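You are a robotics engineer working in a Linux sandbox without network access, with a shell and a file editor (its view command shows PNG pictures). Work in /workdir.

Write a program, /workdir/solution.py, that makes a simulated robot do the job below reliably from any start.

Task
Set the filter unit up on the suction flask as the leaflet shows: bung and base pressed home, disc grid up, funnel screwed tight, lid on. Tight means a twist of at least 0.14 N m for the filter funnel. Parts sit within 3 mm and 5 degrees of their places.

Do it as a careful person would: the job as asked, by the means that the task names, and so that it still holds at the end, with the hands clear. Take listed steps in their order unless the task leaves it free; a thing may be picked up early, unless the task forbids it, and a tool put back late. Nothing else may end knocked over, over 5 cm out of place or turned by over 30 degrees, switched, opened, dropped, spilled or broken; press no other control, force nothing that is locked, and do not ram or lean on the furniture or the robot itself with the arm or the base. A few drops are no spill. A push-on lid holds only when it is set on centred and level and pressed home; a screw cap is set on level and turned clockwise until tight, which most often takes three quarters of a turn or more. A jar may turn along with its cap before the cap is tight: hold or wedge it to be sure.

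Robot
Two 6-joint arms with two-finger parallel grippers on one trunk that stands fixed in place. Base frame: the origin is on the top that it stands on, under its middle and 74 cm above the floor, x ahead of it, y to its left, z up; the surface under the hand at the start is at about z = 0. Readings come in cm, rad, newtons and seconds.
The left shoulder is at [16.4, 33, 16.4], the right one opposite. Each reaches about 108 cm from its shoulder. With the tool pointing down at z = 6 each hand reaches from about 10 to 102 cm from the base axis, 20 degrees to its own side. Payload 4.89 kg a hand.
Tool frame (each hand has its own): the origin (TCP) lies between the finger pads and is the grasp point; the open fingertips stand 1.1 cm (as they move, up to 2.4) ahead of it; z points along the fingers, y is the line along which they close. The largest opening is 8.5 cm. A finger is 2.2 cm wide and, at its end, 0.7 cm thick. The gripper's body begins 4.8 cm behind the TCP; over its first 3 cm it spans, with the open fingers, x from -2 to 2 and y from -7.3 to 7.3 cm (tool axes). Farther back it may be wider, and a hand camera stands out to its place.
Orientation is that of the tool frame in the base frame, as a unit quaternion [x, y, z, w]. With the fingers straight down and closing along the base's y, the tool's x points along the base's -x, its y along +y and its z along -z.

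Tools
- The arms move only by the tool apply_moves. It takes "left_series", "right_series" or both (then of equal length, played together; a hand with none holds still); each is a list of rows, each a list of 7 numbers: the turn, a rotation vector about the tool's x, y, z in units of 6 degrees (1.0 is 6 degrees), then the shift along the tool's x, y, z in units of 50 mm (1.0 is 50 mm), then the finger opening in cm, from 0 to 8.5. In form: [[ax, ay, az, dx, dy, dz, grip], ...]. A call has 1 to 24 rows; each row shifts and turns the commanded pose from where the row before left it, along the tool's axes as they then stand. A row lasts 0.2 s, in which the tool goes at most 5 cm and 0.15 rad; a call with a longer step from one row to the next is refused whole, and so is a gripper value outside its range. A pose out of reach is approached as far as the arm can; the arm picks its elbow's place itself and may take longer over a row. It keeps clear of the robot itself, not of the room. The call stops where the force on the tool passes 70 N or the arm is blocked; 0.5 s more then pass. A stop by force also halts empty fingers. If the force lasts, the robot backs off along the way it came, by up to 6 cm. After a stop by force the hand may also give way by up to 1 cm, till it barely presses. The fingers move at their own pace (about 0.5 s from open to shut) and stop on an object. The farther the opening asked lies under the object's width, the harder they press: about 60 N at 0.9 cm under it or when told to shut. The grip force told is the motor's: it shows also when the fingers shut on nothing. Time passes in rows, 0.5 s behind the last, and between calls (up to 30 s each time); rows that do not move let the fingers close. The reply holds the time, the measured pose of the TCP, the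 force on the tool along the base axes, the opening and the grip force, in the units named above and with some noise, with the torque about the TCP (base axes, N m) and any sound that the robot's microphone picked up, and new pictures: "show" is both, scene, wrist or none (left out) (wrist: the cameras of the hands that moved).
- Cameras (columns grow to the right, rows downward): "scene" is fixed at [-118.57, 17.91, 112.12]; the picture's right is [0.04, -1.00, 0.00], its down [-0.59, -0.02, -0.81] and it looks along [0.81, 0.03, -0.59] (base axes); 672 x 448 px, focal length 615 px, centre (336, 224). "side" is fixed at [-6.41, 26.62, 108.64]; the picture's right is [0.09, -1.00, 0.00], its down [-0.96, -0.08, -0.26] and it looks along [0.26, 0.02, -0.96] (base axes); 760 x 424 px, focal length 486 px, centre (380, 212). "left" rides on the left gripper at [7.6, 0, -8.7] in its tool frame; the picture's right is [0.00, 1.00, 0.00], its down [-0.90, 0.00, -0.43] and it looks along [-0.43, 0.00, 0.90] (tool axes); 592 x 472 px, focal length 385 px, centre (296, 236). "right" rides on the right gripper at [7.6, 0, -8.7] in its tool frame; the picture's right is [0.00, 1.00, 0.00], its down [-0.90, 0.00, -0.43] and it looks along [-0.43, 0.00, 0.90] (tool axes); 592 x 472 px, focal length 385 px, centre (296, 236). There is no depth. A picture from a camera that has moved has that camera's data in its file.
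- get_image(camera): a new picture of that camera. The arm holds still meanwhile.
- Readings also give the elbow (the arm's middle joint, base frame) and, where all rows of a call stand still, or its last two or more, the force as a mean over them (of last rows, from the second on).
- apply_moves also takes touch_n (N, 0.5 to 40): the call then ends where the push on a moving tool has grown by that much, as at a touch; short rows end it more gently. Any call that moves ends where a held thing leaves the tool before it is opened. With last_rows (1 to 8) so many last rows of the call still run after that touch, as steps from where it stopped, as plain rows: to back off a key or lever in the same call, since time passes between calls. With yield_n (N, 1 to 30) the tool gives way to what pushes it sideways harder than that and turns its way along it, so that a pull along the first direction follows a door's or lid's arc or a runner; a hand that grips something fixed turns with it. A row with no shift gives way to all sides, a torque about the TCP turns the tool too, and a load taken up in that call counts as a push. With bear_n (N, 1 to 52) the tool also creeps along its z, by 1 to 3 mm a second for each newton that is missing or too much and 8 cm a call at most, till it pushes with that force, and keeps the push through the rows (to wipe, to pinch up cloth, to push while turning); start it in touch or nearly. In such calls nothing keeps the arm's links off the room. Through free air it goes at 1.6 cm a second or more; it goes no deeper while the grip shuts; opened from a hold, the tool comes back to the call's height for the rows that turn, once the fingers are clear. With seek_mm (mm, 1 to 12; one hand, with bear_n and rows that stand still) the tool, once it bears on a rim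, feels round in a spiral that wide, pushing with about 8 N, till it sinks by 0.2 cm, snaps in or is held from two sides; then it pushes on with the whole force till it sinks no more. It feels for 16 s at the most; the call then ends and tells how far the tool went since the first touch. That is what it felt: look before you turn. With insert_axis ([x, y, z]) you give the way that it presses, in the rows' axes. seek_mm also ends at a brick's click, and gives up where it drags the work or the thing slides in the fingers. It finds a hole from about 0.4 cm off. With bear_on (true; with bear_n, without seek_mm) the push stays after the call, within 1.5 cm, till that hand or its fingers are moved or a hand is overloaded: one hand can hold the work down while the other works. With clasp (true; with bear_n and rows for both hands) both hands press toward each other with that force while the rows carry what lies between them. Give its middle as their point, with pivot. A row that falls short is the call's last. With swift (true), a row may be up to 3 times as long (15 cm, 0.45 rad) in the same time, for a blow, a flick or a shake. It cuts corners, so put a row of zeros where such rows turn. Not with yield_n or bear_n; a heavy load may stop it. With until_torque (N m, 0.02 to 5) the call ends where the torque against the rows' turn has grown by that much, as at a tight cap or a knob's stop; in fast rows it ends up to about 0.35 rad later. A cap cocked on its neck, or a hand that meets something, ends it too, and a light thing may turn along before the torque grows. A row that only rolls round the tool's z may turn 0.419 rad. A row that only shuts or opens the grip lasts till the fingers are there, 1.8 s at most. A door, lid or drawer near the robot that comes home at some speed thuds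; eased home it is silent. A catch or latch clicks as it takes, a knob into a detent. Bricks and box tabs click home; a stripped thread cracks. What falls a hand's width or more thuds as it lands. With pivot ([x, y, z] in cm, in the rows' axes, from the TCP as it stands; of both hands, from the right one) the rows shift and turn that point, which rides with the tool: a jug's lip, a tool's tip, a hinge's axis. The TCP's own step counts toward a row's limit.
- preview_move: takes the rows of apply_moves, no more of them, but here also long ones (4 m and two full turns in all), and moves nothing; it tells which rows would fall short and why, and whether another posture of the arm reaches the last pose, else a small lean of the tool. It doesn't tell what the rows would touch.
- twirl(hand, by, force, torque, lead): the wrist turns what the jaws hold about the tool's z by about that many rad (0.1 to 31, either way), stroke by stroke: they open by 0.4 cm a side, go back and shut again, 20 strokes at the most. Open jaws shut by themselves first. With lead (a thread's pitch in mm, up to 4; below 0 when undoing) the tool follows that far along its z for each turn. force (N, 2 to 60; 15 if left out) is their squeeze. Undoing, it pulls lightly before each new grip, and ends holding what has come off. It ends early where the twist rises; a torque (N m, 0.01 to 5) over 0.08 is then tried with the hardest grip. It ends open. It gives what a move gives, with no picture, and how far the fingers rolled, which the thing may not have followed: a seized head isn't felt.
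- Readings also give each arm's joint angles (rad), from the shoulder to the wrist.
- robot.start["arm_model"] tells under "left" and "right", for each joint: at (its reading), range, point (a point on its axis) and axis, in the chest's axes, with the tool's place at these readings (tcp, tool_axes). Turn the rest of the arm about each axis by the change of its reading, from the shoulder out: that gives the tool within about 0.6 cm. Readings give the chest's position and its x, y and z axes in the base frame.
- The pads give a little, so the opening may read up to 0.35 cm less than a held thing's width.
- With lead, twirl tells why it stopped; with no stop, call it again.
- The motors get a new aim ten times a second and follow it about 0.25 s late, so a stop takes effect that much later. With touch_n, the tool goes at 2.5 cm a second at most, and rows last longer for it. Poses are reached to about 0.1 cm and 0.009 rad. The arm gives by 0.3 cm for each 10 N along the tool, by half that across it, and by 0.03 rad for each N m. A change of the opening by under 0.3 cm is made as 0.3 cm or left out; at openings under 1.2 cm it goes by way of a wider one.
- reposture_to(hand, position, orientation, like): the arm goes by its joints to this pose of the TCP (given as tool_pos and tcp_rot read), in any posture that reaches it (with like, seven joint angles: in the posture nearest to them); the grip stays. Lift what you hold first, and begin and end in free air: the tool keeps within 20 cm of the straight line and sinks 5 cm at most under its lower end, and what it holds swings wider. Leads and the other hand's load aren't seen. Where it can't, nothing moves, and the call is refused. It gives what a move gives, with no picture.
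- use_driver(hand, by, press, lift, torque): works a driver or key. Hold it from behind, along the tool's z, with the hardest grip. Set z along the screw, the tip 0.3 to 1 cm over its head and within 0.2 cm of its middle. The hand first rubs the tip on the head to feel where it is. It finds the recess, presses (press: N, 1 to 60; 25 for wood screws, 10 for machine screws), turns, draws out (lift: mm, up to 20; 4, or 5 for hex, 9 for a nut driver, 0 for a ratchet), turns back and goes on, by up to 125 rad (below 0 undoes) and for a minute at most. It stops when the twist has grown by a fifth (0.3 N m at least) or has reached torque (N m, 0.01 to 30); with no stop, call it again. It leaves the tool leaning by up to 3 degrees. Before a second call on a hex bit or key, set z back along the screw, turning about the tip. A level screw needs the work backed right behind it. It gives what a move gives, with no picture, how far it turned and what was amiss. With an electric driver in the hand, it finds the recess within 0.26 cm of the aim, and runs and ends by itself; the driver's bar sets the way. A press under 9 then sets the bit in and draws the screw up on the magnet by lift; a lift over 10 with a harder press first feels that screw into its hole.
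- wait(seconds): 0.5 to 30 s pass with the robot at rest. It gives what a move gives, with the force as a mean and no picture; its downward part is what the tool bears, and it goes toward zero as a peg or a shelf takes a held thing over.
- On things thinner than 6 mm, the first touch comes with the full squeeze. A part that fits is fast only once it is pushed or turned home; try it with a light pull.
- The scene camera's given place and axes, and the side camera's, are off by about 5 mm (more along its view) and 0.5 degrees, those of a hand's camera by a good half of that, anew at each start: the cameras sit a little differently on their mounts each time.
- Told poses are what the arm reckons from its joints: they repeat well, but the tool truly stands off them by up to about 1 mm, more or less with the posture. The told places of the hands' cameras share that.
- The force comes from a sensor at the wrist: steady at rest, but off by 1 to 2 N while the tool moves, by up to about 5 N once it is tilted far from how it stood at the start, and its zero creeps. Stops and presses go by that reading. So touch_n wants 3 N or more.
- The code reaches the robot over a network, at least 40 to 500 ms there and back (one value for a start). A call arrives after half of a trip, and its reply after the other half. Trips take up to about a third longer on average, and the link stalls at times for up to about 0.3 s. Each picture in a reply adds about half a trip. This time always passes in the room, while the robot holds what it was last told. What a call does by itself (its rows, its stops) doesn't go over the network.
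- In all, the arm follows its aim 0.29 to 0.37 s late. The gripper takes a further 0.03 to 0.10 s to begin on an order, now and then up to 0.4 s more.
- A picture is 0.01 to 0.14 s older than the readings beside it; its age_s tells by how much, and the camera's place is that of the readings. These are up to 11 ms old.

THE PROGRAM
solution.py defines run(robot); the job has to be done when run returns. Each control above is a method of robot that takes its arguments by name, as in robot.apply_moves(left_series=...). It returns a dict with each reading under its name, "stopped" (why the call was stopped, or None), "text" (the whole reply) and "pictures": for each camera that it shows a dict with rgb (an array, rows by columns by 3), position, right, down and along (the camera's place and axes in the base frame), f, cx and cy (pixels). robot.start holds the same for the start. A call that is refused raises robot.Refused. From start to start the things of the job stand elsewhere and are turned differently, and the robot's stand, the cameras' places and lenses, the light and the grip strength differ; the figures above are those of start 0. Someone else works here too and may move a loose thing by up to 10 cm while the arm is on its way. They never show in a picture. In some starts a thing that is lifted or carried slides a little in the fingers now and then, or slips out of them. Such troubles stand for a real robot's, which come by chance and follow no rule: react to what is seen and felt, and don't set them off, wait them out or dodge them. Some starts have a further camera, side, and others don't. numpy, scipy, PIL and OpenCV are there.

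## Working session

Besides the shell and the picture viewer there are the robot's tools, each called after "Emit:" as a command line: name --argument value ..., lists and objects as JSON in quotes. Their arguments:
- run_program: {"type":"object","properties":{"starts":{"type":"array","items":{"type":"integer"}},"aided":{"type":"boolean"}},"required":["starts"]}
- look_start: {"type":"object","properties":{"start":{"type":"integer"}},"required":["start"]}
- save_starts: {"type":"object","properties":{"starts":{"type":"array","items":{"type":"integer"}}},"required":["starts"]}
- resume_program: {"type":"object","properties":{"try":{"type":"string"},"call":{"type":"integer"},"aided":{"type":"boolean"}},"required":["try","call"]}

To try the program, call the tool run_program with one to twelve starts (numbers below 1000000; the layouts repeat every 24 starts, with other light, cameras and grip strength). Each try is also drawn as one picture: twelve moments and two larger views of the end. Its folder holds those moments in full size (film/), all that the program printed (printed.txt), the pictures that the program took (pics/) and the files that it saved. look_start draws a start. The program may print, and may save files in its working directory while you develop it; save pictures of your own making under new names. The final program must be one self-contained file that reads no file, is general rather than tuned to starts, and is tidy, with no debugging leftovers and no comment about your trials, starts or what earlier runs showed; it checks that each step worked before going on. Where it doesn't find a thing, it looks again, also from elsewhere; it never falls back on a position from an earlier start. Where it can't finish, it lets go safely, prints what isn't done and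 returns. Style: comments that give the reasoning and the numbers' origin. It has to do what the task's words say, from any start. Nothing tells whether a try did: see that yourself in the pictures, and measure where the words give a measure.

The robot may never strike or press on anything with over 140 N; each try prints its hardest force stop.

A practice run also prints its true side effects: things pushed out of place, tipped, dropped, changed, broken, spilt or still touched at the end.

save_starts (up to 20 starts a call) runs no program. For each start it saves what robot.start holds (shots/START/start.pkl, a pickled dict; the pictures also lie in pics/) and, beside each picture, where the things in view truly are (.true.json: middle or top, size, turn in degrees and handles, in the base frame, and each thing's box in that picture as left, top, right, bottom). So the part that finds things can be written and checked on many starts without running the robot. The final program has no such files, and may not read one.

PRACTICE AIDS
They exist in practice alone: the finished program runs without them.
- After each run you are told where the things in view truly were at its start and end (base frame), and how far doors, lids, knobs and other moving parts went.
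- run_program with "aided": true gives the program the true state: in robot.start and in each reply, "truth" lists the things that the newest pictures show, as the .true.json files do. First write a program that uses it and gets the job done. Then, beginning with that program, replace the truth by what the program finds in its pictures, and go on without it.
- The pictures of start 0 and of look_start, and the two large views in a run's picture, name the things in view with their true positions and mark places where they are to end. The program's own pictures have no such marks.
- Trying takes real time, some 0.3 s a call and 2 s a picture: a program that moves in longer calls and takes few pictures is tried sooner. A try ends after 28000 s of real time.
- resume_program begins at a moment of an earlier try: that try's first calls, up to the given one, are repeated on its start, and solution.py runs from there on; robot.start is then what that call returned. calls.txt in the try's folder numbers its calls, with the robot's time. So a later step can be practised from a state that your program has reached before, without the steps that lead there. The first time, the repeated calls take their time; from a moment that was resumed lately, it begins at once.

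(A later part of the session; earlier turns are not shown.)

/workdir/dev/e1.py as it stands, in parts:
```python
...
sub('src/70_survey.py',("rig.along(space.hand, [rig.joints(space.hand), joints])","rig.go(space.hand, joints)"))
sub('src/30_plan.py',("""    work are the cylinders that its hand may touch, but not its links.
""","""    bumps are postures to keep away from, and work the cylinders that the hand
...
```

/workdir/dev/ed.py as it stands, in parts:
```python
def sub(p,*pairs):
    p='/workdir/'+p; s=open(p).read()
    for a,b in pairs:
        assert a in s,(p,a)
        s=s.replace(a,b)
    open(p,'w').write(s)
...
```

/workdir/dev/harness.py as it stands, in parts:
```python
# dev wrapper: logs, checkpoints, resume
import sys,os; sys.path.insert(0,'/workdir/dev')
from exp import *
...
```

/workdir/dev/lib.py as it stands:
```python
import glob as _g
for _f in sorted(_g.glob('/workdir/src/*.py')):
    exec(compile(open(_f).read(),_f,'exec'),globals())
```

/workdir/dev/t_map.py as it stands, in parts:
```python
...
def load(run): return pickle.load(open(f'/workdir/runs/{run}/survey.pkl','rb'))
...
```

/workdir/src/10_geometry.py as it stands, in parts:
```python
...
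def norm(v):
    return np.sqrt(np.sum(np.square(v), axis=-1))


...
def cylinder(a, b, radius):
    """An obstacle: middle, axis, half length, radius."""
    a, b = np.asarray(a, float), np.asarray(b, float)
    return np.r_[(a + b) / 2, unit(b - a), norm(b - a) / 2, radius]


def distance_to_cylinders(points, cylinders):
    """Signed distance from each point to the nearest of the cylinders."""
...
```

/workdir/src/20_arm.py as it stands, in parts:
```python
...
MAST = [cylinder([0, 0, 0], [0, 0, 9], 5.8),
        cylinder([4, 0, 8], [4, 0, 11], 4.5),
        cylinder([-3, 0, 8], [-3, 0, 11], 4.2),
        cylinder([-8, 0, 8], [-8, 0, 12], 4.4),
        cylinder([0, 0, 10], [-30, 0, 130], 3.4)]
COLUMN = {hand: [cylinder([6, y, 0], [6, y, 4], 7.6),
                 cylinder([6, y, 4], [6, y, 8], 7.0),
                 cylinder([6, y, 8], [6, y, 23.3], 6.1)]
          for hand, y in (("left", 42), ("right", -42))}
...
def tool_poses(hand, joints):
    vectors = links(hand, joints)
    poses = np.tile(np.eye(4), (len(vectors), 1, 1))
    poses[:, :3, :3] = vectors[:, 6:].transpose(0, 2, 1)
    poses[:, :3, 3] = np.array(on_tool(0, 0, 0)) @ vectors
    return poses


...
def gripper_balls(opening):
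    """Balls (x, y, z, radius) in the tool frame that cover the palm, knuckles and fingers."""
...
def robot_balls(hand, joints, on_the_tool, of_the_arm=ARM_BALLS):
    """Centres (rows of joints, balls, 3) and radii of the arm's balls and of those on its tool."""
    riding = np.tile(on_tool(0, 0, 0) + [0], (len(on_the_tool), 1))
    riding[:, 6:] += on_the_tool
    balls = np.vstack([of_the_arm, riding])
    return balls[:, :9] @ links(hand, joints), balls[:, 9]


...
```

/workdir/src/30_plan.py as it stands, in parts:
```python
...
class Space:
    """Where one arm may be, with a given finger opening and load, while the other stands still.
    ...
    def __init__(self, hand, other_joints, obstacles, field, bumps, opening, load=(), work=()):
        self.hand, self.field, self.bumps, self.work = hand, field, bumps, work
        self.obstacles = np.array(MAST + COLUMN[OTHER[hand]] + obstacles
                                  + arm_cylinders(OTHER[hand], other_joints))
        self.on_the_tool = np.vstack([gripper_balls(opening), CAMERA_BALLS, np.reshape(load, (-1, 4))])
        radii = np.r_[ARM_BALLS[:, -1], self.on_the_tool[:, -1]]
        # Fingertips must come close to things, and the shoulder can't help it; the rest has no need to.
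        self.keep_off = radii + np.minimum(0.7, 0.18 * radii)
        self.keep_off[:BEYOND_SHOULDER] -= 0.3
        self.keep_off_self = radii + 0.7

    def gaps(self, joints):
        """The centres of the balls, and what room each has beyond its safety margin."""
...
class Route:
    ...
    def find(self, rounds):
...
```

```bash
cd /workdir && cat > /tmp/an.py <<'E'
import sys,pickle; sys.path.insert(0,'/workdir/dev')
from lib import *
import collections
np.set_printoptions(precision=2,suppress=True,linewidth=200)
for s in (9,4):
    d=pickle.load(open(f'/workdir/runs/041_start{s}/prev.pkl','rb'))
    for hand,q,c,t,o in d:
        if 'every row' in t: continue
        sp=Space(hand,o,[],np.full(GRID_SIZE,99.0,np.float32),[],8.5)
        ce,g=sp.gaps(np.array([q]))
        k=g[0].argmin()
        P=tool_poses(hand,q)[0]
        print(s,hand,np.array(q),'c %.1f'%c,'ball',k,len(ARM_BALLS),ce[0,k],'tcp',P[:3,3],t[t.find('(row'):][:110])
E
python3 /tmp/an.py
```

```text
9 left [ 1.41  0.19  0.36  0.99  1.23 -0.92] c 0.8 ball 47 43 [-11.71  -2.67  77.72] tcp [-7.61 -8.37 75.1 ] (row 3: the arm would meet the robot's body; short by 2.0 cm and 0.052 rad; no clear posture reaches the last 
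9 left [ 1.64 -0.01  0.99  2.17  2.26 -0.7 ] c 0.3 ball 74 43 [ 2.81  1.24 81.33] tcp [  4.06 -11.45  82.99] (row 3: the arm would meet the robot's body; short by 5.4 cm and 0.122 rad; no clear posture reaches the last 
9 left [ 1.48  0.01  1.16  2.09  2.31 -1.71] c 3.5 ball 35 43 [-4.25  5.6  72.66] tcp [ 13.85 -14.41  71.45] (row 3: the arm would meet the robot's body; short by 2.3 cm and 0.07 rad; no clear posture reaches the last p
9 left [ 1.32 -0.01  0.55  1.21  1.16 -1.39] c 4.4 ball 50 43 [-8.27 -0.12 78.98] tcp [-6.03 -3.82 81.45] (row 3: the arm would meet the robot's body; short by 1.9 cm and 0.07 rad; no clear posture reaches the last p
9 left [ 1.24 -0.32  1.23  2.16  1.15 -0.12] c 4.6 ball 46 43 [-7.95  0.89 84.95] tcp [-2.32 -5.18 83.2 ] (row 3: the arm would meet the robot's body; short by 2.3 cm and 0.052 rad; no clear posture reaches the last 
9 right [ 1.48 -0.06  0.83  2.05  1.49  1.66] c 1.5 ball 74 43 [-13.07   0.56  93.45] tcp [-4.92  9.8  89.77] (row 3: the arm would meet the robot's body; short by 9.6 cm and 0.209 rad; no clear posture reaches the last 
9 right [ 2.21 -0.25  0.96  0.27  2.43 -2.63] c 0.8 ball 60 43 [ -3.66 -25.48  78.57] tcp [ -0.62 -24.89  68.7 ] (row 3: the arm would meet the robot's body; short by 4.4 cm and 0.489 rad; another posture of the arm reaches
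9 right [ 2.28 -0.85  2.06 -0.38  0.79 -0.98] c 0.6 ball 30 43 [  2.61 -39.1   57.99] tcp [ -8.95 -71.31  48.62] (row 3: the arm can't take that pose from this posture; short by 19.2 cm and 0.506 rad; another posture of the
9 right [ 1.53  0.3   0.51  0.73  1.67 -2.55] c 3.0 ball 76 43 [-6.7   4.53 68.85] tcp [-3.16  7.42 59.38] (row 3: the arm would meet the robot's body; short by 3.6 cm and 0.157 rad; no clear posture reaches the last 
9 right [1.64 0.03 0.56 0.32 1.85 0.7 ] c 2.7 ball 45 43 [ -0.11 -17.37  76.6 ] tcp [ -2.38 -16.05  66.59] (row 3: the arm would meet the robot's body; short by 0.7 cm and 0.017 rad; no clear posture reaches the last 
9 right [ 1.48 -0.3   0.94  2.18  0.91  1.71] c 4.8 ball 49 43 [-19.7   -8.63  93.05] tcp [-19.43  -9.26  97.73] (row 3: the arm would meet the robot's body; short by 12.4 cm and 0.314 rad; another posture of the arm reache
9 right [ 1.9  -0.58  1.38  2.31  1.87  0.08] c 1.2 ball 30 43 [  3.94 -38.2   78.92] tcp [ -9.29 -17.36  88.  ] (row 3: the arm can't take that pose from this posture; short by 15.4 cm and 0.471 rad; another posture of the
9 right [ 1.85 -0.3   0.63  1.26  0.65  2.42] c 1.7 ball 30 43 [  5.44 -42.58  93.64] tcp [-30.23 -34.2   93.44] (row 3: the arm would meet the robot's body; short by 30.3 cm and 0.716 rad; another posture of the arm reache
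9 right [ 2.29 -0.69  1.76  2.43  1.09  1.28] c 5.1 ball 30 43 [  1.06 -37.43  67.91] tcp [-32.35 -35.5   73.7 ] (row 3: the arm can't take that pose from this posture; short by 19.0 cm and 0.489 rad; another posture of the
9 right [ 2.28 -0.19  0.39  0.84  1.01 -1.75] c 4.3 ball 30 43 [  5.39 -42.36  96.05] tcp [-27.25 -43.44  86.  ] (row 3: joint 3 at its end (1 is at the shoulder); short by 22.6 cm and 0.838 rad; another posture of the arm 
9 right [1.5  0.06 1.09 2.14 1.31 2.44] c 2.6 ball 35 43 [-4.59 -3.88 73.05] tcp [-8.77 22.66 70.27] (row 3: the arm would meet the robot's body; short by 1.4 cm and 0.017 rad; no clear posture reaches the last 
9 right [ 2.17 -0.24  0.35  0.14  1.04 -0.93] c 0.6 ball 30 43 [  8.49 -46.86  96.17] tcp [-18.02 -52.27  76.  ] (row 3: the arm is stretched; short by 21.7 cm and 0.733 rad; another posture of the arm reaches the last pose
9 right [ 2.26 -0.05  0.59  2.01  2.01 -0.82] c 3.0 ball 74 43 [-13.68 -21.05  95.85] tcp [-22.27 -12.55 100.22] (row 3: the arm would meet the robot's body; short by 15.6 cm and 0.384 rad; another posture of the arm reache
9 right [ 1.54 -0.3   1.16  1.92  1.8   0.5 ] c 5.1 ball 61 43 [-7.43 -1.5  84.49] tcp [-0.73  0.62 79.78] (row 3: the arm would meet the robot's body; short by 1.0 cm and 0.017 rad; no clear posture reaches the last 
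9 right [ 1.19 -0.88  1.64  0.8   0.86 -2.9 ] c 0.1 ball 30 43 [  3.03 -47.48  71.59] tcp [-19.25 -26.44  54.13] (row 3: joint 6 at its end (1 is at the shoulder); short by 17.7 cm and 0.977 rad; another posture of the arm 
9 right [ 1.62  0.38  0.39  0.77  2.49 -2.75] c 0.2 ball 36 43 [-9.39  2.24 84.11] tcp [ 9.48 11.05 69.42] (row 3: the arm would meet the robot's body; short by 9.4 cm and 0.384 rad; no clear posture reaches the last 
9 right [ 1.   -0.05  0.45  0.05  0.62  2.51] c 4.7 ball 55 43 [-15.2   -8.11  81.71] tcp [-12.14  -9.05  78.24] (row 3: the arm would meet the robot's body; short by 0.9 cm and 0.035 rad; no clear posture reaches the last 
4 left [ 2.14 -0.2   0.61  2.13  2.3  -2.71] c 1.6 ball 30 43 [ 1.71 36.52 93.51] tcp [ -4.26  20.7  106.54] (row 3: the arm can't take that pose from this posture; short by 22.1 cm and 0.733 rad; another posture of the
4 left [ 1.41  0.19  0.36  0.99  1.23 -0.92] c 0.8 ball 47 43 [-11.71  -2.67  77.72] tcp [-7.61 -8.37 75.1 ] (row 3: the arm would meet the robot's body; short by 2.7 cm and 0.07 rad; no clear posture reaches the last p
4 left [ 1.64 -0.01  0.99  2.17  2.26 -0.7 ] c 0.3 ball 74 43 [ 2.81  1.24 81.33] tcp [  4.06 -11.45  82.99] (row 3: the arm would meet the robot's body; short by 7.9 cm and 0.14 rad; no clear posture reaches the last p
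4 left [ 0.74 -0.64  1.46  2.27  1.06  2.68] c 0.6 ball 30 43 [ 7.79 39.42 76.82] tcp [ 7.86  6.11 84.56] (row 3: the arm can't take that pose from this posture; short by 12.9 cm and 0.471 rad; another posture of the
4 left [ 1.7  -0.37  1.15  2.27  1.34 -0.17] c 5.3 ball 70 43 [-13.57   6.2   91.87] tcp [-17.64   8.6   92.07] (row 3: the arm would meet the robot's body; short by 14.9 cm and 0.367 rad; no clear posture reaches the last
4 left [ 1.48  0.01  1.16  2.09  2.31 -1.71] c 3.5 ball 35 43 [-4.25  5.6  72.66] tcp [ 13.85 -14.41  71.45] (row 3: the arm would meet the robot's body; short by 2.4 cm and 0.052 rad; no clear posture reaches the last 
4 left [ 1.32 -0.01  0.55  1.21  1.16 -1.39] c 4.4 ball 50 43 [-8.27 -0.12 78.98] tcp [-6.03 -3.82 81.45] (row 3: the arm would meet the robot's body; short by 3.5 cm and 0.105 rad; no clear posture reaches the last 
4 left [ 1.83  0.12  0.44  0.46  1.63 -0.32] c 2.3 ball 77 43 [-17.49   8.24  77.23] tcp [-14.09  12.84  66.81] (row 3: the arm would meet the robot's body; short by 9.6 cm and 0.244 rad; another posture of the arm reaches
4 left [ 2.29 -0.05  0.48  1.28  2.23  1.15] c 3.8 ball 60 43 [-12.07  24.07  90.39] tcp [-16.22  14.66  89.19] (row 3: the arm would meet the robot's body; short by 11.5 cm and 0.262 rad; another posture of the arm reache
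4 left [ 1.97 -0.35  1.11  1.82  2.17 -2.2 ] c 4.1 ball 45 43 [-5.04 19.9  83.79] tcp [-7.5   9.84 83.76] (row 3: the arm would meet the robot's body; short by 1.4 cm and 0.052 rad; no clear posture reaches the last 
4 left [ 1.22 -0.72  1.42  0.37  0.66 -2.83] c 2.5 ball 30 43 [ 4.21 44.83 77.88] tcp [-23.86  29.15  60.93] (row 3: joint 6 at its end (1 is at the shoulder); short by 17.4 cm and 0.733 rad; another posture of the arm 
4 left [ 1.24 -0.32  1.23  2.16  1.15 -0.12] c 4.6 ball 46 43 [-7.95  0.89 84.95] tcp [-2.32 -5.18 83.2 ] (row 3: the arm would meet the robot's body; short by 1.5 cm and 0.035 rad; no clear posture reaches the last 
4 left [ 2.19 -0.16  0.69  1.51  2.01  0.91] c 5.9 ball 60 43 [-12.04  22.46  89.33] tcp [-17.94  14.03  88.26] (row 3: the arm would meet the robot's body; short by 16.2 cm and 0.349 rad; another posture of the arm reache
4 left [ 1.95 -0.79  1.56  0.78  1.73  2.09] c 3.1 ball 30 43 [ 6.55 45.27 73.98] tcp [-5.6  38.65 50.58] (row 3: the arm can't take that pose from this posture; short by 11.4 cm and 0.105 rad; another posture of the
4 right [ 1.48 -0.06  0.83  2.05  1.49  1.66] c 1.5 ball 74 43 [-13.07   0.56  93.45] tcp [-4.92  9.8  89.77] (row 3: the arm would meet the robot's body; short by 9.0 cm and 0.175 rad; no clear posture reaches the last 
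4 right [ 2.21 -0.25  0.96  0.27  2.43 -2.63] c 0.8 ball 60 43 [ -3.66 -25.48  78.57] tcp [ -0.62 -24.89  68.7 ] (row 3: the arm would meet the robot's body; short by 17.3 cm and 1.588 rad; another posture of the arm reache
4 right [ 2.28 -0.85  2.06 -0.38  0.79 -0.98] c 0.6 ball 30 43 [  2.61 -39.1   57.99] tcp [ -8.95 -71.31  48.62] (row 3: the arm would meet the robot's body; short by 15.3 cm and 0.332 rad; another posture of the arm reache
4 right [ 1.48 -0.3   0.94  2.18  0.91  1.71] c 4.8 ball 49 43 [-19.7   -8.63  93.05] tcp [-19.43  -9.26  97.73] (row 3: the arm would meet the robot's body; short by 18.7 cm and 0.367 rad; another posture of the arm reache
4 right [ 2.17 -0.24  0.35  0.14  1.04 -0.93] c 0.6 ball 30 43 [  8.49 -46.86  96.17] tcp [-18.02 -52.27  76.  ] (row 3: joint 3 at its end (1 is at the shoulder); short by 19.1 cm and 0.506 rad; another posture of the arm 
4 right [ 1.54 -0.3   1.16  1.92  1.8   0.5 ] c 5.1 ball 61 43 [-7.43 -1.5  84.49] tcp [-0.73  0.62 79.78] (row 3: the arm would meet the robot's body; short by 0.9 cm and 0.017 rad; no clear posture reaches the last 
4 right [ 1.62  0.38  0.39  0.77  2.49 -2.75] c 0.2 ball 36 43 [-9.39  2.24 84.11] tcp [ 9.48 11.05 69.42] (row 3: the arm would meet the robot's body; short by 5.9 cm and 0.332 rad; no clear posture reaches the last 
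```

```bash
cd /workdir && cat > /tmp/an.py <<'E'
import sys,pickle; sys.path.insert(0,'/workdir/dev')
from lib import *
np.set_printoptions(precision=2,suppress=True,linewidth=200)
rows=[]
for s in (9,4):
    d=pickle.load(open(f'/workdir/runs/041_start{s}/prev.pkl','rb'))
    for hand,q,c,t,o in d:
        ce,r=robot_balls(hand,np.array([q]),np.vstack([gripper_balls(8.5),CAMERA_BALLS]))
        rows.append((s,ce[0],r,'body' in t and 'no clear' in t,'every' in t))
ce,r=robot_balls('right',np.array([[1.46,0,0.79,1.04,1.79,-2.26]]),np.vstack([gripper_balls(8.5),CAMERA_BALLS]))
rows.append((9,ce[0],r,True,False))
# free space from the ok rows: grid
g=np.stack(np.meshgrid(np.arange(-40,15,2.),np.arange(-20,21,2.),np.arange(30,110,5.),indexing='ij'),-1)
pen=np.full(g.shape[:3],99.)
for s,ce,r,bad,ok in rows:
    if ok and s==9:
        pen=np.minimum(pen,(np.linalg.norm(g[...,None,:]-ce,axis=-1)-r).min(-1))
print('y=0 plane; rows z, cols x -40..14; # = never entered')
for k in range(g.shape[2])[::-1]:
    print(int(g[0,0,k,2]),''.join('#' if pen[i,10,k]>0 else '.' for i in range(g.shape[0])))
for s,ce,r,bad,ok in rows:
    if bad:
        dd=distance_to_cylinders(ce[None],np.array([MAST[-1]]))[0]-r
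        k=dd.argmin()
        print(s,'%.1f'%dd[k],k,ce[k])
E
python3 /tmp/an.py
```

```text
y=0 plane; rows z, cols x -40..14; # = never entered
105 ##########################..
100 ####################....#...
95 ##################..........
90 ###################.........
85 ###################.........
80 #################...........
75 ###################.........
70 ##################..........
65 ####################........
60 ##################..........
55 ###################.........
50 ###################....#....
45 ####################........
40 ######################......
35 ####################........
30 ####################........
9 1.0 47 [-11.71  -2.67  77.72]
9 4.1 37 [-9.87  8.47 86.29]
9 4.2 35 [-4.25  5.6  72.66]
9 4.5 49 [-8.67 -1.03 78.69]
9 5.0 46 [-7.95  0.89 84.95]
9 1.9 74 [-13.07   0.56  93.45]
9 3.4 76 [-6.7   4.53 68.85]
9 6.2 38 [-10.35  -9.94  91.65]
9 3.3 35 [-4.59 -3.88 73.05]
9 5.5 61 [-7.43 -1.5  84.49]
9 0.9 36 [-9.39  2.24 84.11]
9 4.8 55 [-15.2   -8.11  81.71]
4 1.0 47 [-11.71  -2.67  77.72]
4 4.1 37 [-9.87  8.47 86.29]
4 5.3 70 [-13.57   6.2   91.87]
4 4.2 35 [-4.25  5.6  72.66]
4 4.5 49 [-8.67 -1.03 78.69]
4 6.6 64 [-11.16   7.27  85.3 ]
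4 5.0 46 [-7.95  0.89 84.95]
4 1.9 74 [-13.07   0.56  93.45]
4 5.5 61 [-7.43 -1.5  84.49]
4 0.9 36 [-9.39  2.24 84.11]
9 6.9 76 [-3.25 -2.23 73.62]
```

```bash
cd /workdir && python3 - <<'E'
import sys; sys.path.insert(0,'dev')
from ed import *
sub('src/20_arm.py',("COLUMN = {hand:","HEAD_ROOM = [cylinder([-12, 0, 58], [-30, 0, 130], 11.5)]    # what preview_move keeps free round the pole's top\nCOLUMN = {hand:"))
sub('src/30_plan.py',("np.array(MAST + COLUMN[OTHER[hand]]","np.array(MAST + HEAD_ROOM + COLUMN[OTHER[hand]]"))
E
cat dev/harness.py dev/build.py dev/sm.sh; cat src/90_job.py
```

```text
# dev wrapper: logs, checkpoints, resume
import sys,os; sys.path.insert(0,'/workdir/dev')
from exp import *
import lib, traceback
from t_map import draw
from mont import mont
class Spy:
    def __init__(s,robot,n=0): s.r=robot; s.start=robot.start; s.Refused=robot.Refused; s.n=n; s.T={}; s.upd(robot.start)
    def upd(s,r): s.T.update({t['name']:t for t in r.get('truth',[])})
    def __getattr__(s,k):
        f=getattr(s.r,k)
        def g(**kw):
            s.n+=1; r=f(**kw); s.upd(r)
            if k!='get_image':
                h='left' if 'left_series' in kw else 'right'; opt={a:b for a,b in kw.items() if 'series' not in a}
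                extra=[l for l in r['text'].split('\n') if not l.startswith(('left_','right_','chest','time','left joints','right joints'))]
                rows=kw.get(h+'_series',[[0]*7])
                if opt or extra or (not np.any(np.array(rows)[:,:6]) and r[h+'_gripper_force']>2): log(f"  {h[0]} {opt} n{len(rows)} g{rows[-1][6]:.1f}",r[h+'_tool_pos'],'F',r[h+'_force'],'M',r[h+'_moment'],'op',r[h+'_opening'],r[h+'_gripper_force'],[e.replace('the force on the tool changed by as much as was asked','TOUCH').split('; the commanded')[0].replace('stopped in row','st').replace(f' ({h} hand)','')[:170] for e in extra] or '')
            return r
        return g
spy=None; t0=time.time(); fitn=[0]
def log(*a):
    with open('log.txt','a') as f: print(f'[{spy.n} {time.time()-t0:.0f}s]',*a,file=f)
def true(part):
    t=spy.T.get(NAMES[part.name]); return f"TRUE {t['centre']} y{t['yaw']} t{t['tilt']} z{t['foot_top_z'][0]}" if t else ''
def say(part,P): return f"{part.middle(P)} tilt {angle(P[:3,2],Z)/DEG:.1f} z {P[2,3]:.2f}"
def short(a):
    if isinstance(a,Part): return a.name
    if isinstance(a,str): return a
    if isinstance(a,Way): return f"way({a.hand} {np.arctan2(-a.hold.tool[0,2],-a.hold.tool[2,2])/DEG:.0f} c{a.cost:.1f})"
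    return ''
def trace(cls,name):
    f=getattr(cls,name)
    def g(self,*a,**k):
        log(name,*[x for x in map(short,a) if x]); return f(self,*a,**k)
    setattr(cls,name,g)
lastfit=[]
def save_fit(tag,fit):
    pickle.dump((fit.pose,fit.views),open(f'fit_{spy.n:04d}_{tag}.pkl','wb'))
    try: cv2.imwrite(f'fit_{spy.n:04d}_{tag}.jpg',mont([cv2.resize(draw(v,[fit],2,30),(330,330)) for v in fit.views[-3:]],3))
    except Exception as e: log('nodraw',e)
def instrument():
    View.__getstate__=lambda s:{k:v for k,v in s.__dict__.items() if k not in('edges','colours')}
    Rig.__getstate__=lambda s:{k:({a:b for a,b in v.items() if a!='pictures'} if k=='readings' else v) for k,v in s.__dict__.items() if k!='robot'}
    Job.__getstate__=lambda s:{k:v for k,v in s.__dict__.items() if k!='troubles'}
    fi=Fit.__init__
    def init(s,*a,**k): fi(s,*a,**k); lastfit[:]=lastfit[-3:]+[s]
    Fit.__init__=init
    for n in 'pick_up grip deliver lay_down set_on press_home screw_tight let_go locate withdraw make_room'.split(): trace(Job,n)
    for n in 'search lose'.split(): trace(Workplace,n)
    def after(cls,name,fn):
        f=getattr(cls,name)
        def g(self,*a,**k):
            r=None
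            try: r=f(self,*a,**k); return r
            finally: fn(self,r,*a)
        setattr(cls,name,g)
    def conf(s,r,part,views,*a):
        f=lastfit[-1]; log('confirm',part.name,r,len(views),'m%.2f s%.2f n%d'%(getattr(f,'merit',-1),f.support,f.count),say(part,f.pose),true(part)); save_fit('c'+part.name,f)
    after(Workplace,'confirm',conf)
    def insp(s,r,part,views,*a):
        f=min(lastfit[-3:],key=lambda f:unlikeness(f.pose,s.place.poses.get(part,lastfit[-1].pose))); log('inspect',r,part.name,len(views),'s%.2f n%d'%(f.support,f.count),say(part,f.pose),true(part)); save_fit('i'+part.name,f)
    after(Job,'inspect',insp)
    def hold(s,r,hand):
        view=lastfit[-1].views[0]; part,h=s.place.load[view.name]; f=min(lastfit[-3:],key=lambda f:norm((f.pose-view.tool@inv(h.tool)).ravel()))
        log('hold',part.name,['%.2f'%x.support for x in lastfit[-3:] if x.views[0] is view],f.count,f.offset*f.spread*[1,1,1,57,57,57],say(part,f.pose),true(part)); save_fit('h'+part.name,f)
    after(Job,'check_hold',hold)
    after(Groping,'missed',lambda s,r,o:log('    MISS',o,'z %.2f'%job.held_pose(*job.place.load)[2,3],'next',s.best()))
    lg=Job.let_go
    def let_go(s,hand):
        if hand in s.place.load: log('    PUT',s.place.load[hand][0].name,s.held_pose(hand)[:3,3]-flat(s.place.last_seen[FLASK]))
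        return lg(s,hand)
    Job.let_go=let_go
    after(Workplace,'spot',lambda s,r,part,views,*a:log('spot',part.name,r,len(views),say(part,s.poses[part]) if r else '',true(part)))
    sg=lib.sightings
    def sight(part,*a,**k):
        F=sg(part,*a,**k); log('  sightings',[(round(f.merit,2),*map(int,part.middle(f.pose)[:2]),int(angle(f.pose[:3,2],Z)/DEG)) for f in F[:3]]); return F
    lib.sightings=sight
    def checkpoint(s,*a): pickle.dump(s,open(f'ck_{spy.n}.pkl','wb')); log('CHECKPOINT')
    m=Job.mount
    def mount(s,part):
        if part in s.place.stack: return
        if part.name==STOP[0]: checkpoint(s); raise SystemExit
        checkpoint(s)
        try: return m(s,part)
        except Exception as e:
            log('SETBACK',repr(e)); STOP[1]-=1
            if STOP[1]<0: print('too many',repr(e)); traceback.print_exc(file=open('log.txt','a')); raise SystemExit
            raise
    Job.mount=mount
STOP=[None,3]
def relink(job):
    N={p.name:p for p in PARTS}
    def fix(x):
        if isinstance(x,Part): return N[x.name]
        if type(x) is dict: return {fix(k):fix(v) for k,v in x.items()}
        if type(x) in(list,tuple,set): return type(x)(fix(v) for v in x)
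        return x
    for o in job,job.place: o.__dict__.update(fix(o.__dict__))
    job.place.__dict__.setdefault('hunches',{}); job.place.__dict__.setdefault('dead_ends',{h:[] for h in HANDS})
def main(robot,resume=None,stop=None,setbacks=3):
    global spy,t0,job
    np.set_printoptions(legacy='1.25'); t0=time.time()
    STOP[:]=stop,setbacks
    if not hasattr(Job,'_i'): instrument(); Job._i=1
    try:
        if resume:
            spy=Spy(robot,resume[1]); job=pickle.load(open(f'/workdir/runs/{resume[0]}/ck_{resume[1]}.pkl','rb')); job.rig.robot=spy; relink(job); job.troubles=(Setback,robot.Refused)
        else: spy=Spy(robot); job=Job(spy)
        job.run()
    except SystemExit: pass
    print('stack',len(job.place.stack),'calls',spy.n,'real',round(time.time()-t0),'cpu',round(time.process_time()))
import glob
open('/workdir/solution.py','w').write('\n\n'.join(open(f).read().rstrip('\n')+'\n' for f in sorted(glob.glob('/workdir/src/*.py'))))
#!/bin/bash
# summary of runs
cd /workdir/runs
for r in "$@"; do echo "== $r"; python3 - $r <<'P'
import sys,re
L=open(sys.argv[1]+'/log.txt').read().split('\n'); miss=0; o=[]
for l in L:
    m=re.match(r'\[(\d+) (\d+)s\]\s+(.*)',l)
    if not m: continue
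    n,t,x=m.groups()
    if x.startswith('MISS'): miss+=1
    elif x.startswith('PUT'): o.append(f'{x[4:]}m{miss}'); miss=0
    elif x.startswith('grip '): o.append(x[9:].split(')')[0].replace('right','r').replace('left','l'))
    elif x.startswith(('SETBACK','search','lay_down','lose','locate')): o.append(f'@{n} '+x[:110].upper())
    elif x.startswith('CHECK'): o.append(f'\n  @{n}')
    elif 'until_torque' in x: o.append('T' if 'torque grew' in x else 't'+re.search(r'M \[.*?, .*?, (.*?)\]',x)[1])
    if 'heard' in x: o.append(re.search(r"heard: ([^']*)",x)[1])
    if 'leant' in x or 'left the tool' in x: o.append(f'@{n} !!'+x[x.rfind('[\''):])
print(re.sub(' +',' ',' | '.join(o)).replace('| \n','\n').strip('\n'))
P
done
# ---------------------------------------------------------------------------
# The job.
# ---------------------------------------------------------------------------

SQUEEZE = 0.7       # the opening asked lies this far under a part's width: 35 to 50 N
PRESS = 50.0        # N: push fits take up to 45
TIGHT = 0.22        # N m: the 0.14 asked for, with a margin for the sensor's noise
THREAD = 3 * np.pi  # the funnel's thread takes a turn and a half


class Groping:
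    """Where to try next for a seat that is narrower than the eye is sure.

    It is likeliest at the aim, more in doubt along the line of sight than
    across it, and unlikely wherever a try has met the rim.
    """

    OFFSETS = np.dstack([*np.mgrid[-0.6:0.6:49j, -0.6:0.6:49j], np.zeros((49, 49))])

    def __init__(self, sight, slack):
        self.slack = slack
        self.chance = (1 + (norm(self.OFFSETS) ** 2 - 0.5 * (self.OFFSETS @ sight) ** 2) / 0.2 ** 2) ** -2.5

    def best(self):
        return self.OFFSETS.reshape(-1, 3)[np.argmax(ndimage.gaussian_filter(self.chance, 2))]

    def missed(self, offset):
        self.chance *= 1 - 0.9 * np.exp(-(norm(self.OFFSETS - offset) / self.slack) ** 4)


class Job:
    def __init__(self, robot):
        self.place = Workplace(robot)
        self.rig = self.place.rig
        self.troubles = (Setback, robot.Refused)
        self.failures = []      # tool poses at which something went wrong
        self.out_of_reach = set()
        self.engaged = {}       # for a hand whose fingers are at a part: the hold
        self.screwed = 0.0      # how far the funnel was turned since it was set on

    # Finding a part

    def find(self, hand, part, near):
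        """Looks closely at a resting part. Gives the view, or None if it or another has moved."""
        place = self.place
        view = place.look_at(hand, apply(place.poses[part], 0.7 * part.height * Z), 26.0, near)
        others = [other for other, pose in place.poses.items() if other not in (part, *place.stack)
                  and norm(pose[:3, 3] - view.eye) < 40 and place.in_sight(view, other.middle(pose))]
        moved = [other for other in (part, *others) if not place.confirm(other, [view], 0.4)]
        for other in moved:
            place.lose(other)
        for other in moved:
            if not place.spot(other, [view], place.last_seen[other], 14):
                self.locate(other)
        return None if moved else view

    def locate(self, part):
        """Finds a lost part: on the stack if it was lost over that, and else on the bench."""
        place = self.place
        if (part not in place.stack and place.last_seen[part][2] > 10
                and norm(flat(place.last_seen[part] - place.last_seen[FLASK])) < 12):
            place.note(part, shift(flat(place.last_seen[FLASK]) + SEATS[part].loose * Z))
            if self.inspect(part, self.look_at_seat(part)):
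                return
        place.search(part)

    def planner(self, part):
        place = self.place
        if FLASK not in place.poses:
            self.locate(FLASK)
        if part not in place.poses and not place.load:
            self.locate(part)
        return Planner(place, part, self.failures)

    # Taking it

    def approach(self, part):
        """Brings a hand before the part, open and lined up with it."""
        place = self.place
        for _ in range(4):
            planner = self.planner(part)
            ways = planner.grasps()
            if not ways:
                self.make_room(FULL_SWING)
                if part in self.out_of_reach:
                    place.bench.trim()
                self.out_of_reach.add(part)
                place.lose(part)        # a new search also maps its surroundings afresh
                raise Setback("no hand can take it where it lies")
            hand = ways[0].hand
            place.park(OTHER[hand], planner.work)
            if self.find(hand, part, ways[0].joints):
                way = self.go_to([way for way in ways if way.hand == hand])
                if place.confirm(part, [place.look(hand)], 0.2):
                    return way
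        raise Setback("it is not where it was seen")

    def go_to(self, ways):
        """Travels to the beginning of one of the ways, all of one hand, and gives that one."""
        hand = ways[0].hand
        if hand not in self.place.load:
            ways = [way for way in ways if way.hold.width == ways[0].hold.width]
            self.rig.set_grip(hand, ways[0].hold.width + PLAY)
        return ways[self.place.travel(hand, [way.joints for way in ways])]

    def grip(self, way, part):
        """From the stand-off straight in, and shut."""
        rig, hand, goal = self.rig, way.hand, self.place.poses[part] @ way.tool
        rig.straight(hand, goal @ shift(-STAND_OFF * Z))
        self.engaged[hand] = way.hold
        blocked = rig.feel(hand, goal[:3, 3] - rig.pose(hand)[:3, 3], 0.3, 1.5 * TOUCH)
        if not blocked:
            rig.set_grip(hand, way.hold.width - SQUEEZE)
        if blocked or not self.grips(hand, way.hold):
            self.failures.append(goal)
            raise Setback("the fingers did not get hold of it")

    def grips(self, hand, hold):
        """The pads give by up to 0.35 cm; empty fingers reach the opening that was asked."""
        return -0.55 < self.rig.opening(hand) - hold.width < 0.3

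    def let_go(self, hand):
        self.rig.set_grip(hand, self.engaged.pop(hand).width + PLAY)
        self.place.load.pop(hand, None)
        clear = self.rig.pose(hand) @ shift(-STAND_OFF * Z)
        try:
            self.rig.straight(hand, clear, 1.0)
        except Slipped:     # the robot also tells so when fingertips come off what they have pressed on
            self.rig.straight(hand, clear, 1.0)

    def pick_up(self, part):
        place, rig = self.place, self.rig
        way = self.approach(part)
        self.grip(way, part)
        pose = place.poses.pop(part)
        place.load[way.hand] = part, way.hold
        rig.snaps, self.screwed = 0, 0.0
        rig.move_by(way.hand, lift_of(part, pose) * Z)

    def make_room(self, shoulder_room=0.0):
        """Sets the flask a little aside, if it stands too close by a shoulder to be worked on."""
        place, rig = self.place, self.rig
        planner = self.planner(FLASK)
        if crampedness(place, planner.work[0], shoulder_room - 0.5) < np.inf:
            return
        way, step = removal(planner, shoulder_room)
        place.park(OTHER[way.hand], planner.work)
        if self.find(way.hand, FLASK, way.joints):
            self.go_to([way])
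            if place.confirm(FLASK, [place.look(way.hand)], 0.2):
                self.grip(way, FLASK)
                rig.move_by(way.hand, lift_of(FLASK, place.poses[FLASK]) * Z)
                rig.move_by(way.hand, step)
                rig.feel(way.hand, -1.2 * Z, 0.1, TOUCH)
                foot = place.poses[FLASK][:3, 3]
                for part, pose in list(place.poses.items()):
                    if norm(flat(pose[:3, 3] - foot)) < 2:
                        place.note(part, shift(step) @ pose)
                return self.let_go(way.hand)
        raise Setback("the flask is not where it was seen")

    def check_hold(self, hand):
        """Measures how the part sits in the fingers, and takes that for the hold. Gives the view."""
        place, view = self.place, self.rig.look(hand)
        part, hold = place.load[hand]
        # Flat pads leave it free to slide between them and to swing round the line they close along.
        fit = refit(part.solid, view.tool @ inv(hold.tool), view.tool @ shift(hold.contact),
                    [0.1, 0.03, 0.1, 0.01, 0.02, 0.01], [0.5, 0.03, 0.5, 0.01, 0.15, 0.01], [view],
                    [(other.solid, place.poses[other]) for other in place.stack if other in place.poses])
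        if not self.grips(hand, hold) or fit.support < 0.25:
            raise Setback("it does not sit in the fingers")
        hold = copy.copy(hold)
        hold.tool = inv(fit.pose) @ view.tool
        place.load[hand] = part, hold
        view.held = place.carried(hand, view.tool)
        return view

    def held_pose(self, hand):
        return self.rig.pose(hand) @ inv(self.place.load[hand][1].tool)

    # Setting it down

    def deliver(self, hand, part):
        """Sets the held part on its seat if this hold allows, and else where it can be taken anew."""
        for _ in range(3):
            planner = self.planner(part)
            planner.parked[OTHER[hand]] = self.rig.joints(OTHER[hand])
            self.check_hold(hand)
            hold = self.place.load[hand][1]
            ways = planner.seatings(hand, hold) if hold.cost is not None else []
            if not ways:
                return self.lay_down(hand, planner, planner.detours[1])
            first = self.find(hand, SEATS[part].carrier, ways[0].joints)
            if first:
                self.go_to(ways)
                return self.set_on(hand, part, first)
            self.place.park(OTHER[hand], [self.place.last_seen[FLASK]])
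        raise Setback("the flask is not where it was seen")

    def lay_down(self, hand, planner, layings=()):
        """Lays the held part on the bench: in the cheapest of the layings, or else wherever it can."""
        place = self.place
        part, hold = place.load[hand]
        layings = [*layings, *((99.0, rest, rest) for _, rest in planner.layings())]
        options = sorted(((onward + way.cost, way, rest) for onward, released, rest in layings
                          for way in planner.releases(hand, hold, released)[:1]), key=lambda option: option[0])
        rest = options[place.travel(hand, [way.joints for _, way, _ in options])][2]
        if not self.rig.feel(hand, -(HOVER + 1.2) * Z, 0.1, TOUCH):
            place.top[within(10, rest[:3, 3])] = 0
            raise Setback("there is no bench under it")
        place.note(part, rest)
        self.let_go(hand)

    def seat_of(self, part):
        return flat(self.place.last_seen[FLASK]) + SEATS[part].rim * Z

    def line_up(self, hand, foot):
        """Brings the held part upright, with its foot at that point."""
        goal = frame(foot, Z, self.held_pose(hand)[:3, 0]) @ self.place.load[hand][1].tool
        self.rig.straight(hand, goal, 0.7)

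    def lift_to(self, hand, height):
        self.rig.move_by(hand, (height - self.held_pose(hand)[2, 3]) * Z)

    def take_aim(self, hand, part, earlier):
        """Measures the held part and its seat in one picture, where the camera's errors cancel."""
        view = self.check_hold(hand)
        if not all(self.place.confirm(SEATS[part].carrier, views, 0.12) for views in ([view], [*earlier, view])):
            raise Setback("the flask is not where it was seen")
        return view

    def set_on(self, hand, part, view):
        """Lines the part up by eye, and lets it down till it is felt to have gone in."""
        rig, seat = self.rig, SEATS[part]
        self.check_hold(hand)
        for gap in (1.6, 0.9):
            self.line_up(hand, self.seat_of(part) + gap * Z)
            view = self.take_aim(hand, part, [view])
        groping = Groping(unit(self.seat_of(part) - view.eye), seat.slack)
        lowest = seat.home - 0.4 - 0.07 * seat.push     # the arm gives by up to 0.5 mm a newton
        # Sliding round on the rim would rock the light flask, so the part is lifted for each try.
        for attempt in range(1, 31):
            # The joints lag by about 1 mm in the way they last went: the aim is set on the way down.
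            for gap in (0.7, 0.5, 0.3):
                self.line_up(hand, self.seat_of(part) + groping.best() + gap * Z)
            touched = rig.feel(hand, (lowest - self.held_pose(hand)[2, 3]) * Z, 0.1, seat.push)
            if self.held_pose(hand)[2, 3] < seat.entered:
                self.check_hold(hand)       # the hand also goes deep if the part slides up in it
            if not touched:
                break
            if self.held_pose(hand)[2, 3] < seat.entered:
                self.place.note(part, self.held_pose(hand))
                return self.let_go(hand)
            groping.missed(flat(self.held_pose(hand)[:3, 3] - self.seat_of(part)))
            self.lift_to(hand, seat.rim + 0.9)
            if attempt % 4 == 0:
                self.take_aim(hand, part, [])       # the tries may have nudged the flask
        self.failures.append(rig.pose(hand))
        raise Setback("it did not go into its seat")

    # Making it fast

    def over(self, part, holds):
        """The ways from above to a part on the stack: by the first hold that has any, and the better hand."""
        planner = self.planner(part)
        pose = shift(self.place.poses[part][:3, 3])
        for hold in holds:
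            ways = max((planner.ways(hand, hold, pose, HOVER, False) for hand in HANDS),
                       key=lambda ways: len(ways) - 3 * ways[0].cost if ways else -99)
            if ways:
                self.place.park(OTHER[ways[0].hand], planner.work)
                return ways
        self.make_room()
        raise Setback("no hand gets at it from above")

    def press_home(self, part):
        place, rig, seat = self.place, self.rig, SEATS[part]
        # The fingertips bear on the bung beside its hole, and on the floor of the base's recess.
        # Close by its own shoulder the hand has to lean.
        face = {BUNG: 2.7, BASE: 7.8}[part]
        way = self.go_to(self.over(part, [Hold(1.2 - PLAY, face, 0.0, 0.4, lean * DEG)
                                          for lean in (0, -10, 10, -20, 20)]))
        hand = way.hand
        self.expect_seated(part, [place.look(hand)])
        rig.straight(hand, shift(apply(place.poses[part], face * Z) + (1.2 - face) * Z) @ way.tool, 1.0)
        self.engaged[hand] = way.hold
        if not rig.feel(hand, -2.2 * Z, 0.1, TOUCH):
            raise Setback("it is not under the fingers")
        down = (-Z @ rig.pose(hand)[:3, :3]).tolist()
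        # It goes home by a mere millimetre, so the snap is the surer sign.
        for force in (PRESS, PRESS + 2):
            rig.rest(hand, 10, bear_n=force, insert_axis=down)
            rig.rest(hand, 6, bear_n=3.0, insert_axis=down)
            if rig.snaps:
                break
        tips = apply(rig.pose(hand), np.outer([-0.7, 0.7], X) + fingertip(rig.opening(hand)) * Z)
        proud = tips[:, 2].min() - face - seat.home
        self.let_go(hand)
        if proud > (0.3 if rig.snaps else 0.15):
            raise Setback(f"it still stands {10 * proud:.0f} mm proud")

    def screw_tight(self, part):
        """Turns the funnel clockwise, stroke by stroke, till it has twice withstood the twist."""
        place, rig = self.place, self.rig
        ways = sorted(self.over(part, [TWIST]), key=lambda way: way.joints[5])
        # The longest run of neighbouring ways is the arc through which the hand can roll.
        breaks = np.flatnonzero(np.diff([way.joints[5] for way in ways]) > 0.3) + 1
        arc = [ways[k] for k in max(np.split(np.arange(len(ways)), breaks), key=len)]
        hand, sweep = arc[0].hand, arc[-1].joints[5] - arc[0].joints[5]
        if sweep < 0.5:
            raise Setback("no hand has room to turn it")
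        way = self.go_to([arc[0] if hand == "right" else arc[-1]])
        self.expect_seated(part, [place.look(hand)])
        place.note(part, shift(flat(apply(place.poses[part], 6 * Z)) + SEATS[part].loose * Z))
        self.grip(way, part)
        rows, withstood, most = int(sweep / (18 * DEG)) + 1, False, self.screwed + 2 * THREAD
        while self.screwed < most:
            # Pushing down wedges the stack against the bench; harder, once that is found to turn along.
            roll, push = rig.joints(hand)[5], 25.0 if self.screwed < THREAD + 2 else PRESS
            stopped = rig.send(hand, [np.eye(4)] * 3 + [turn(sweep / rows * Z)] * rows,
                               bear_n=push, until_torque=TIGHT)
            stroke = abs(rig.joints(hand)[5] - roll)
            self.screwed += stroke
            rig.rest(hand, 6, bear_n=1.0)
            if "torque" not in stopped if stopped else stroke < sweep / 3:
                raise Setback(stopped or "the hand cannot turn there")
            if stopped and withstood and stroke < 1.2:
                return self.let_go(hand)
            withstood = bool(stopped)
            rig.set_grip(hand, way.hold.width + PLAY)
            rig.send(hand, [turn(-stroke / rows * Z)] * rows + [np.eye(4)])
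            rig.set_grip(hand, way.hold.width - SQUEEZE)
        raise Setback("it does not come tight")

    # Checking

    def look_at_seat(self, part):
        return self.place.look_closely(self.seat_of(part), 22.0)

    def inspect(self, part, views):
        """Measures how a part sits on the stack. Tells whether it shows there at all."""
        place, before = self.place, self.place.poses[part]
        # One view alone tells little of the height. The part may have sunk in since it was let go.
        sunk = 0.1 if len(views) == 1 else 0.3
        guesses = [before, shift(flat(part.middle(before)) + SEATS[part].loose * Z)]
        fit = max((refit(part.solid, guess, shift(part.middle(guess)), [0.15, 0.15, sunk / 2, 0.03, 0.03, 0],
                         [0.6, 0.6, sunk, 0.1, 0.1, 0], views, place.neighbours(part)) for guess in guesses),
                  key=lambda fit: fit.support)
        if merit(part, fit) < 0.8 * CONVINCING[part]:
            place.lose(part)
            return False
        place.note(part, fit.pose)
        return True

    def seated(self, part):
        pose, seat = self.place.poses.get(part), SEATS[part]
        return (pose is not None and angle(pose[:3, 2], Z) < 4 * DEG
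                and norm(flat(pose[:3, 3] - self.seat_of(part))) < 1.0
                and seat.home - 1 < pose[2, 3] < seat.entered + 0.1)

    def expect_seated(self, part, views):
        if not (self.inspect(part, views) and self.seated(part)):
            if not self.place.confirm(SEATS[part].carrier, views, 0.4):
                self.place.lose(FLASK)
            raise Setback("it does not sit upright in its seat")

    # The whole

    def mount(self, part):
        place = self.place
        if place.top is None:
            place.look_round()
        for _ in range(10):
            if place.load:
                self.deliver(*place.load, part)
            elif part not in place.poses:
                self.planner(part)
            elif not self.seated(part):
                if part is not LID:
                    self.make_room()
                self.pick_up(part)
        if not self.seated(part):
            raise Setback("it did not get to its seat")
        if part in (BUNG, BASE):
            self.press_home(part)
        elif part is FUNNEL:
            self.screw_tight(part)
        else:
            self.expect_seated(part, self.look_at_seat(part))
        place.stack.append(part)
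        place.note(part, place.poses[part])

    def recover(self):
        """After a setback: gets the hands free of the work, and notes what has left the fingers."""
        place, rig = self.place, self.rig
        for hand in list(self.engaged):
            rig.rest(hand, 3)
            if hand not in place.load:
                self.let_go(hand)
                continue
            (part, hold), pose = place.load[hand], self.held_pose(hand)
            place.last_seen[part] = part.middle(pose)
            offset = pose[:3, 3] - self.seat_of(part)
            at_seat = norm(flat(offset)) < 3 and offset[2] < HOVER - 0.5
            if self.grips(hand, hold):
                if at_seat:
                    self.lift_to(hand, SEATS[part].rim + HOVER)
            elif at_seat or part.middle(pose)[2] < 8:
                self.let_go(hand)
            else:
                del place.load[hand], self.engaged[hand]

    def persevere(self, part):
        """Tells whether the part could be mounted, in a few goes."""
        for _ in range(8):
            try:
                self.recover()
                self.mount(part)
                return True
            except self.troubles as trouble:
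                print(f"Trouble with the {part.name}: {trouble}.")
                self.place.berth += 2.0 * isinstance(trouble, Blocked)
        return False

    def withdraw(self):
        """Puts down whatever is still held, and takes both hands clear."""
        place = self.place
        with contextlib.suppress(*self.troubles):
            self.recover()
            for hand, (part, _) in list(place.load.items()):
                self.lay_down(hand, Planner(place, part, self.failures))
        for hand in HANDS:
            with contextlib.suppress(*self.troubles):
                if hand in place.load:
                    self.rig.feel(hand, -self.rig.pose(hand)[2, 3] * Z, 0.2, TOUCH)
                    self.let_go(hand)
                place.park(hand, [place.last_seen.get(FLASK, np.zeros(3))])

    def run(self):
        done = list(itertools.takewhile(self.persevere, SEATS))
        self.withdraw()
        if len(done) < len(SEATS):
            print("Not done:", ", ".join(part.name for part in SEATS if part not in done))
        else:
            print("The filter unit is set up.")


def run(robot):
    Job(robot).run()
```

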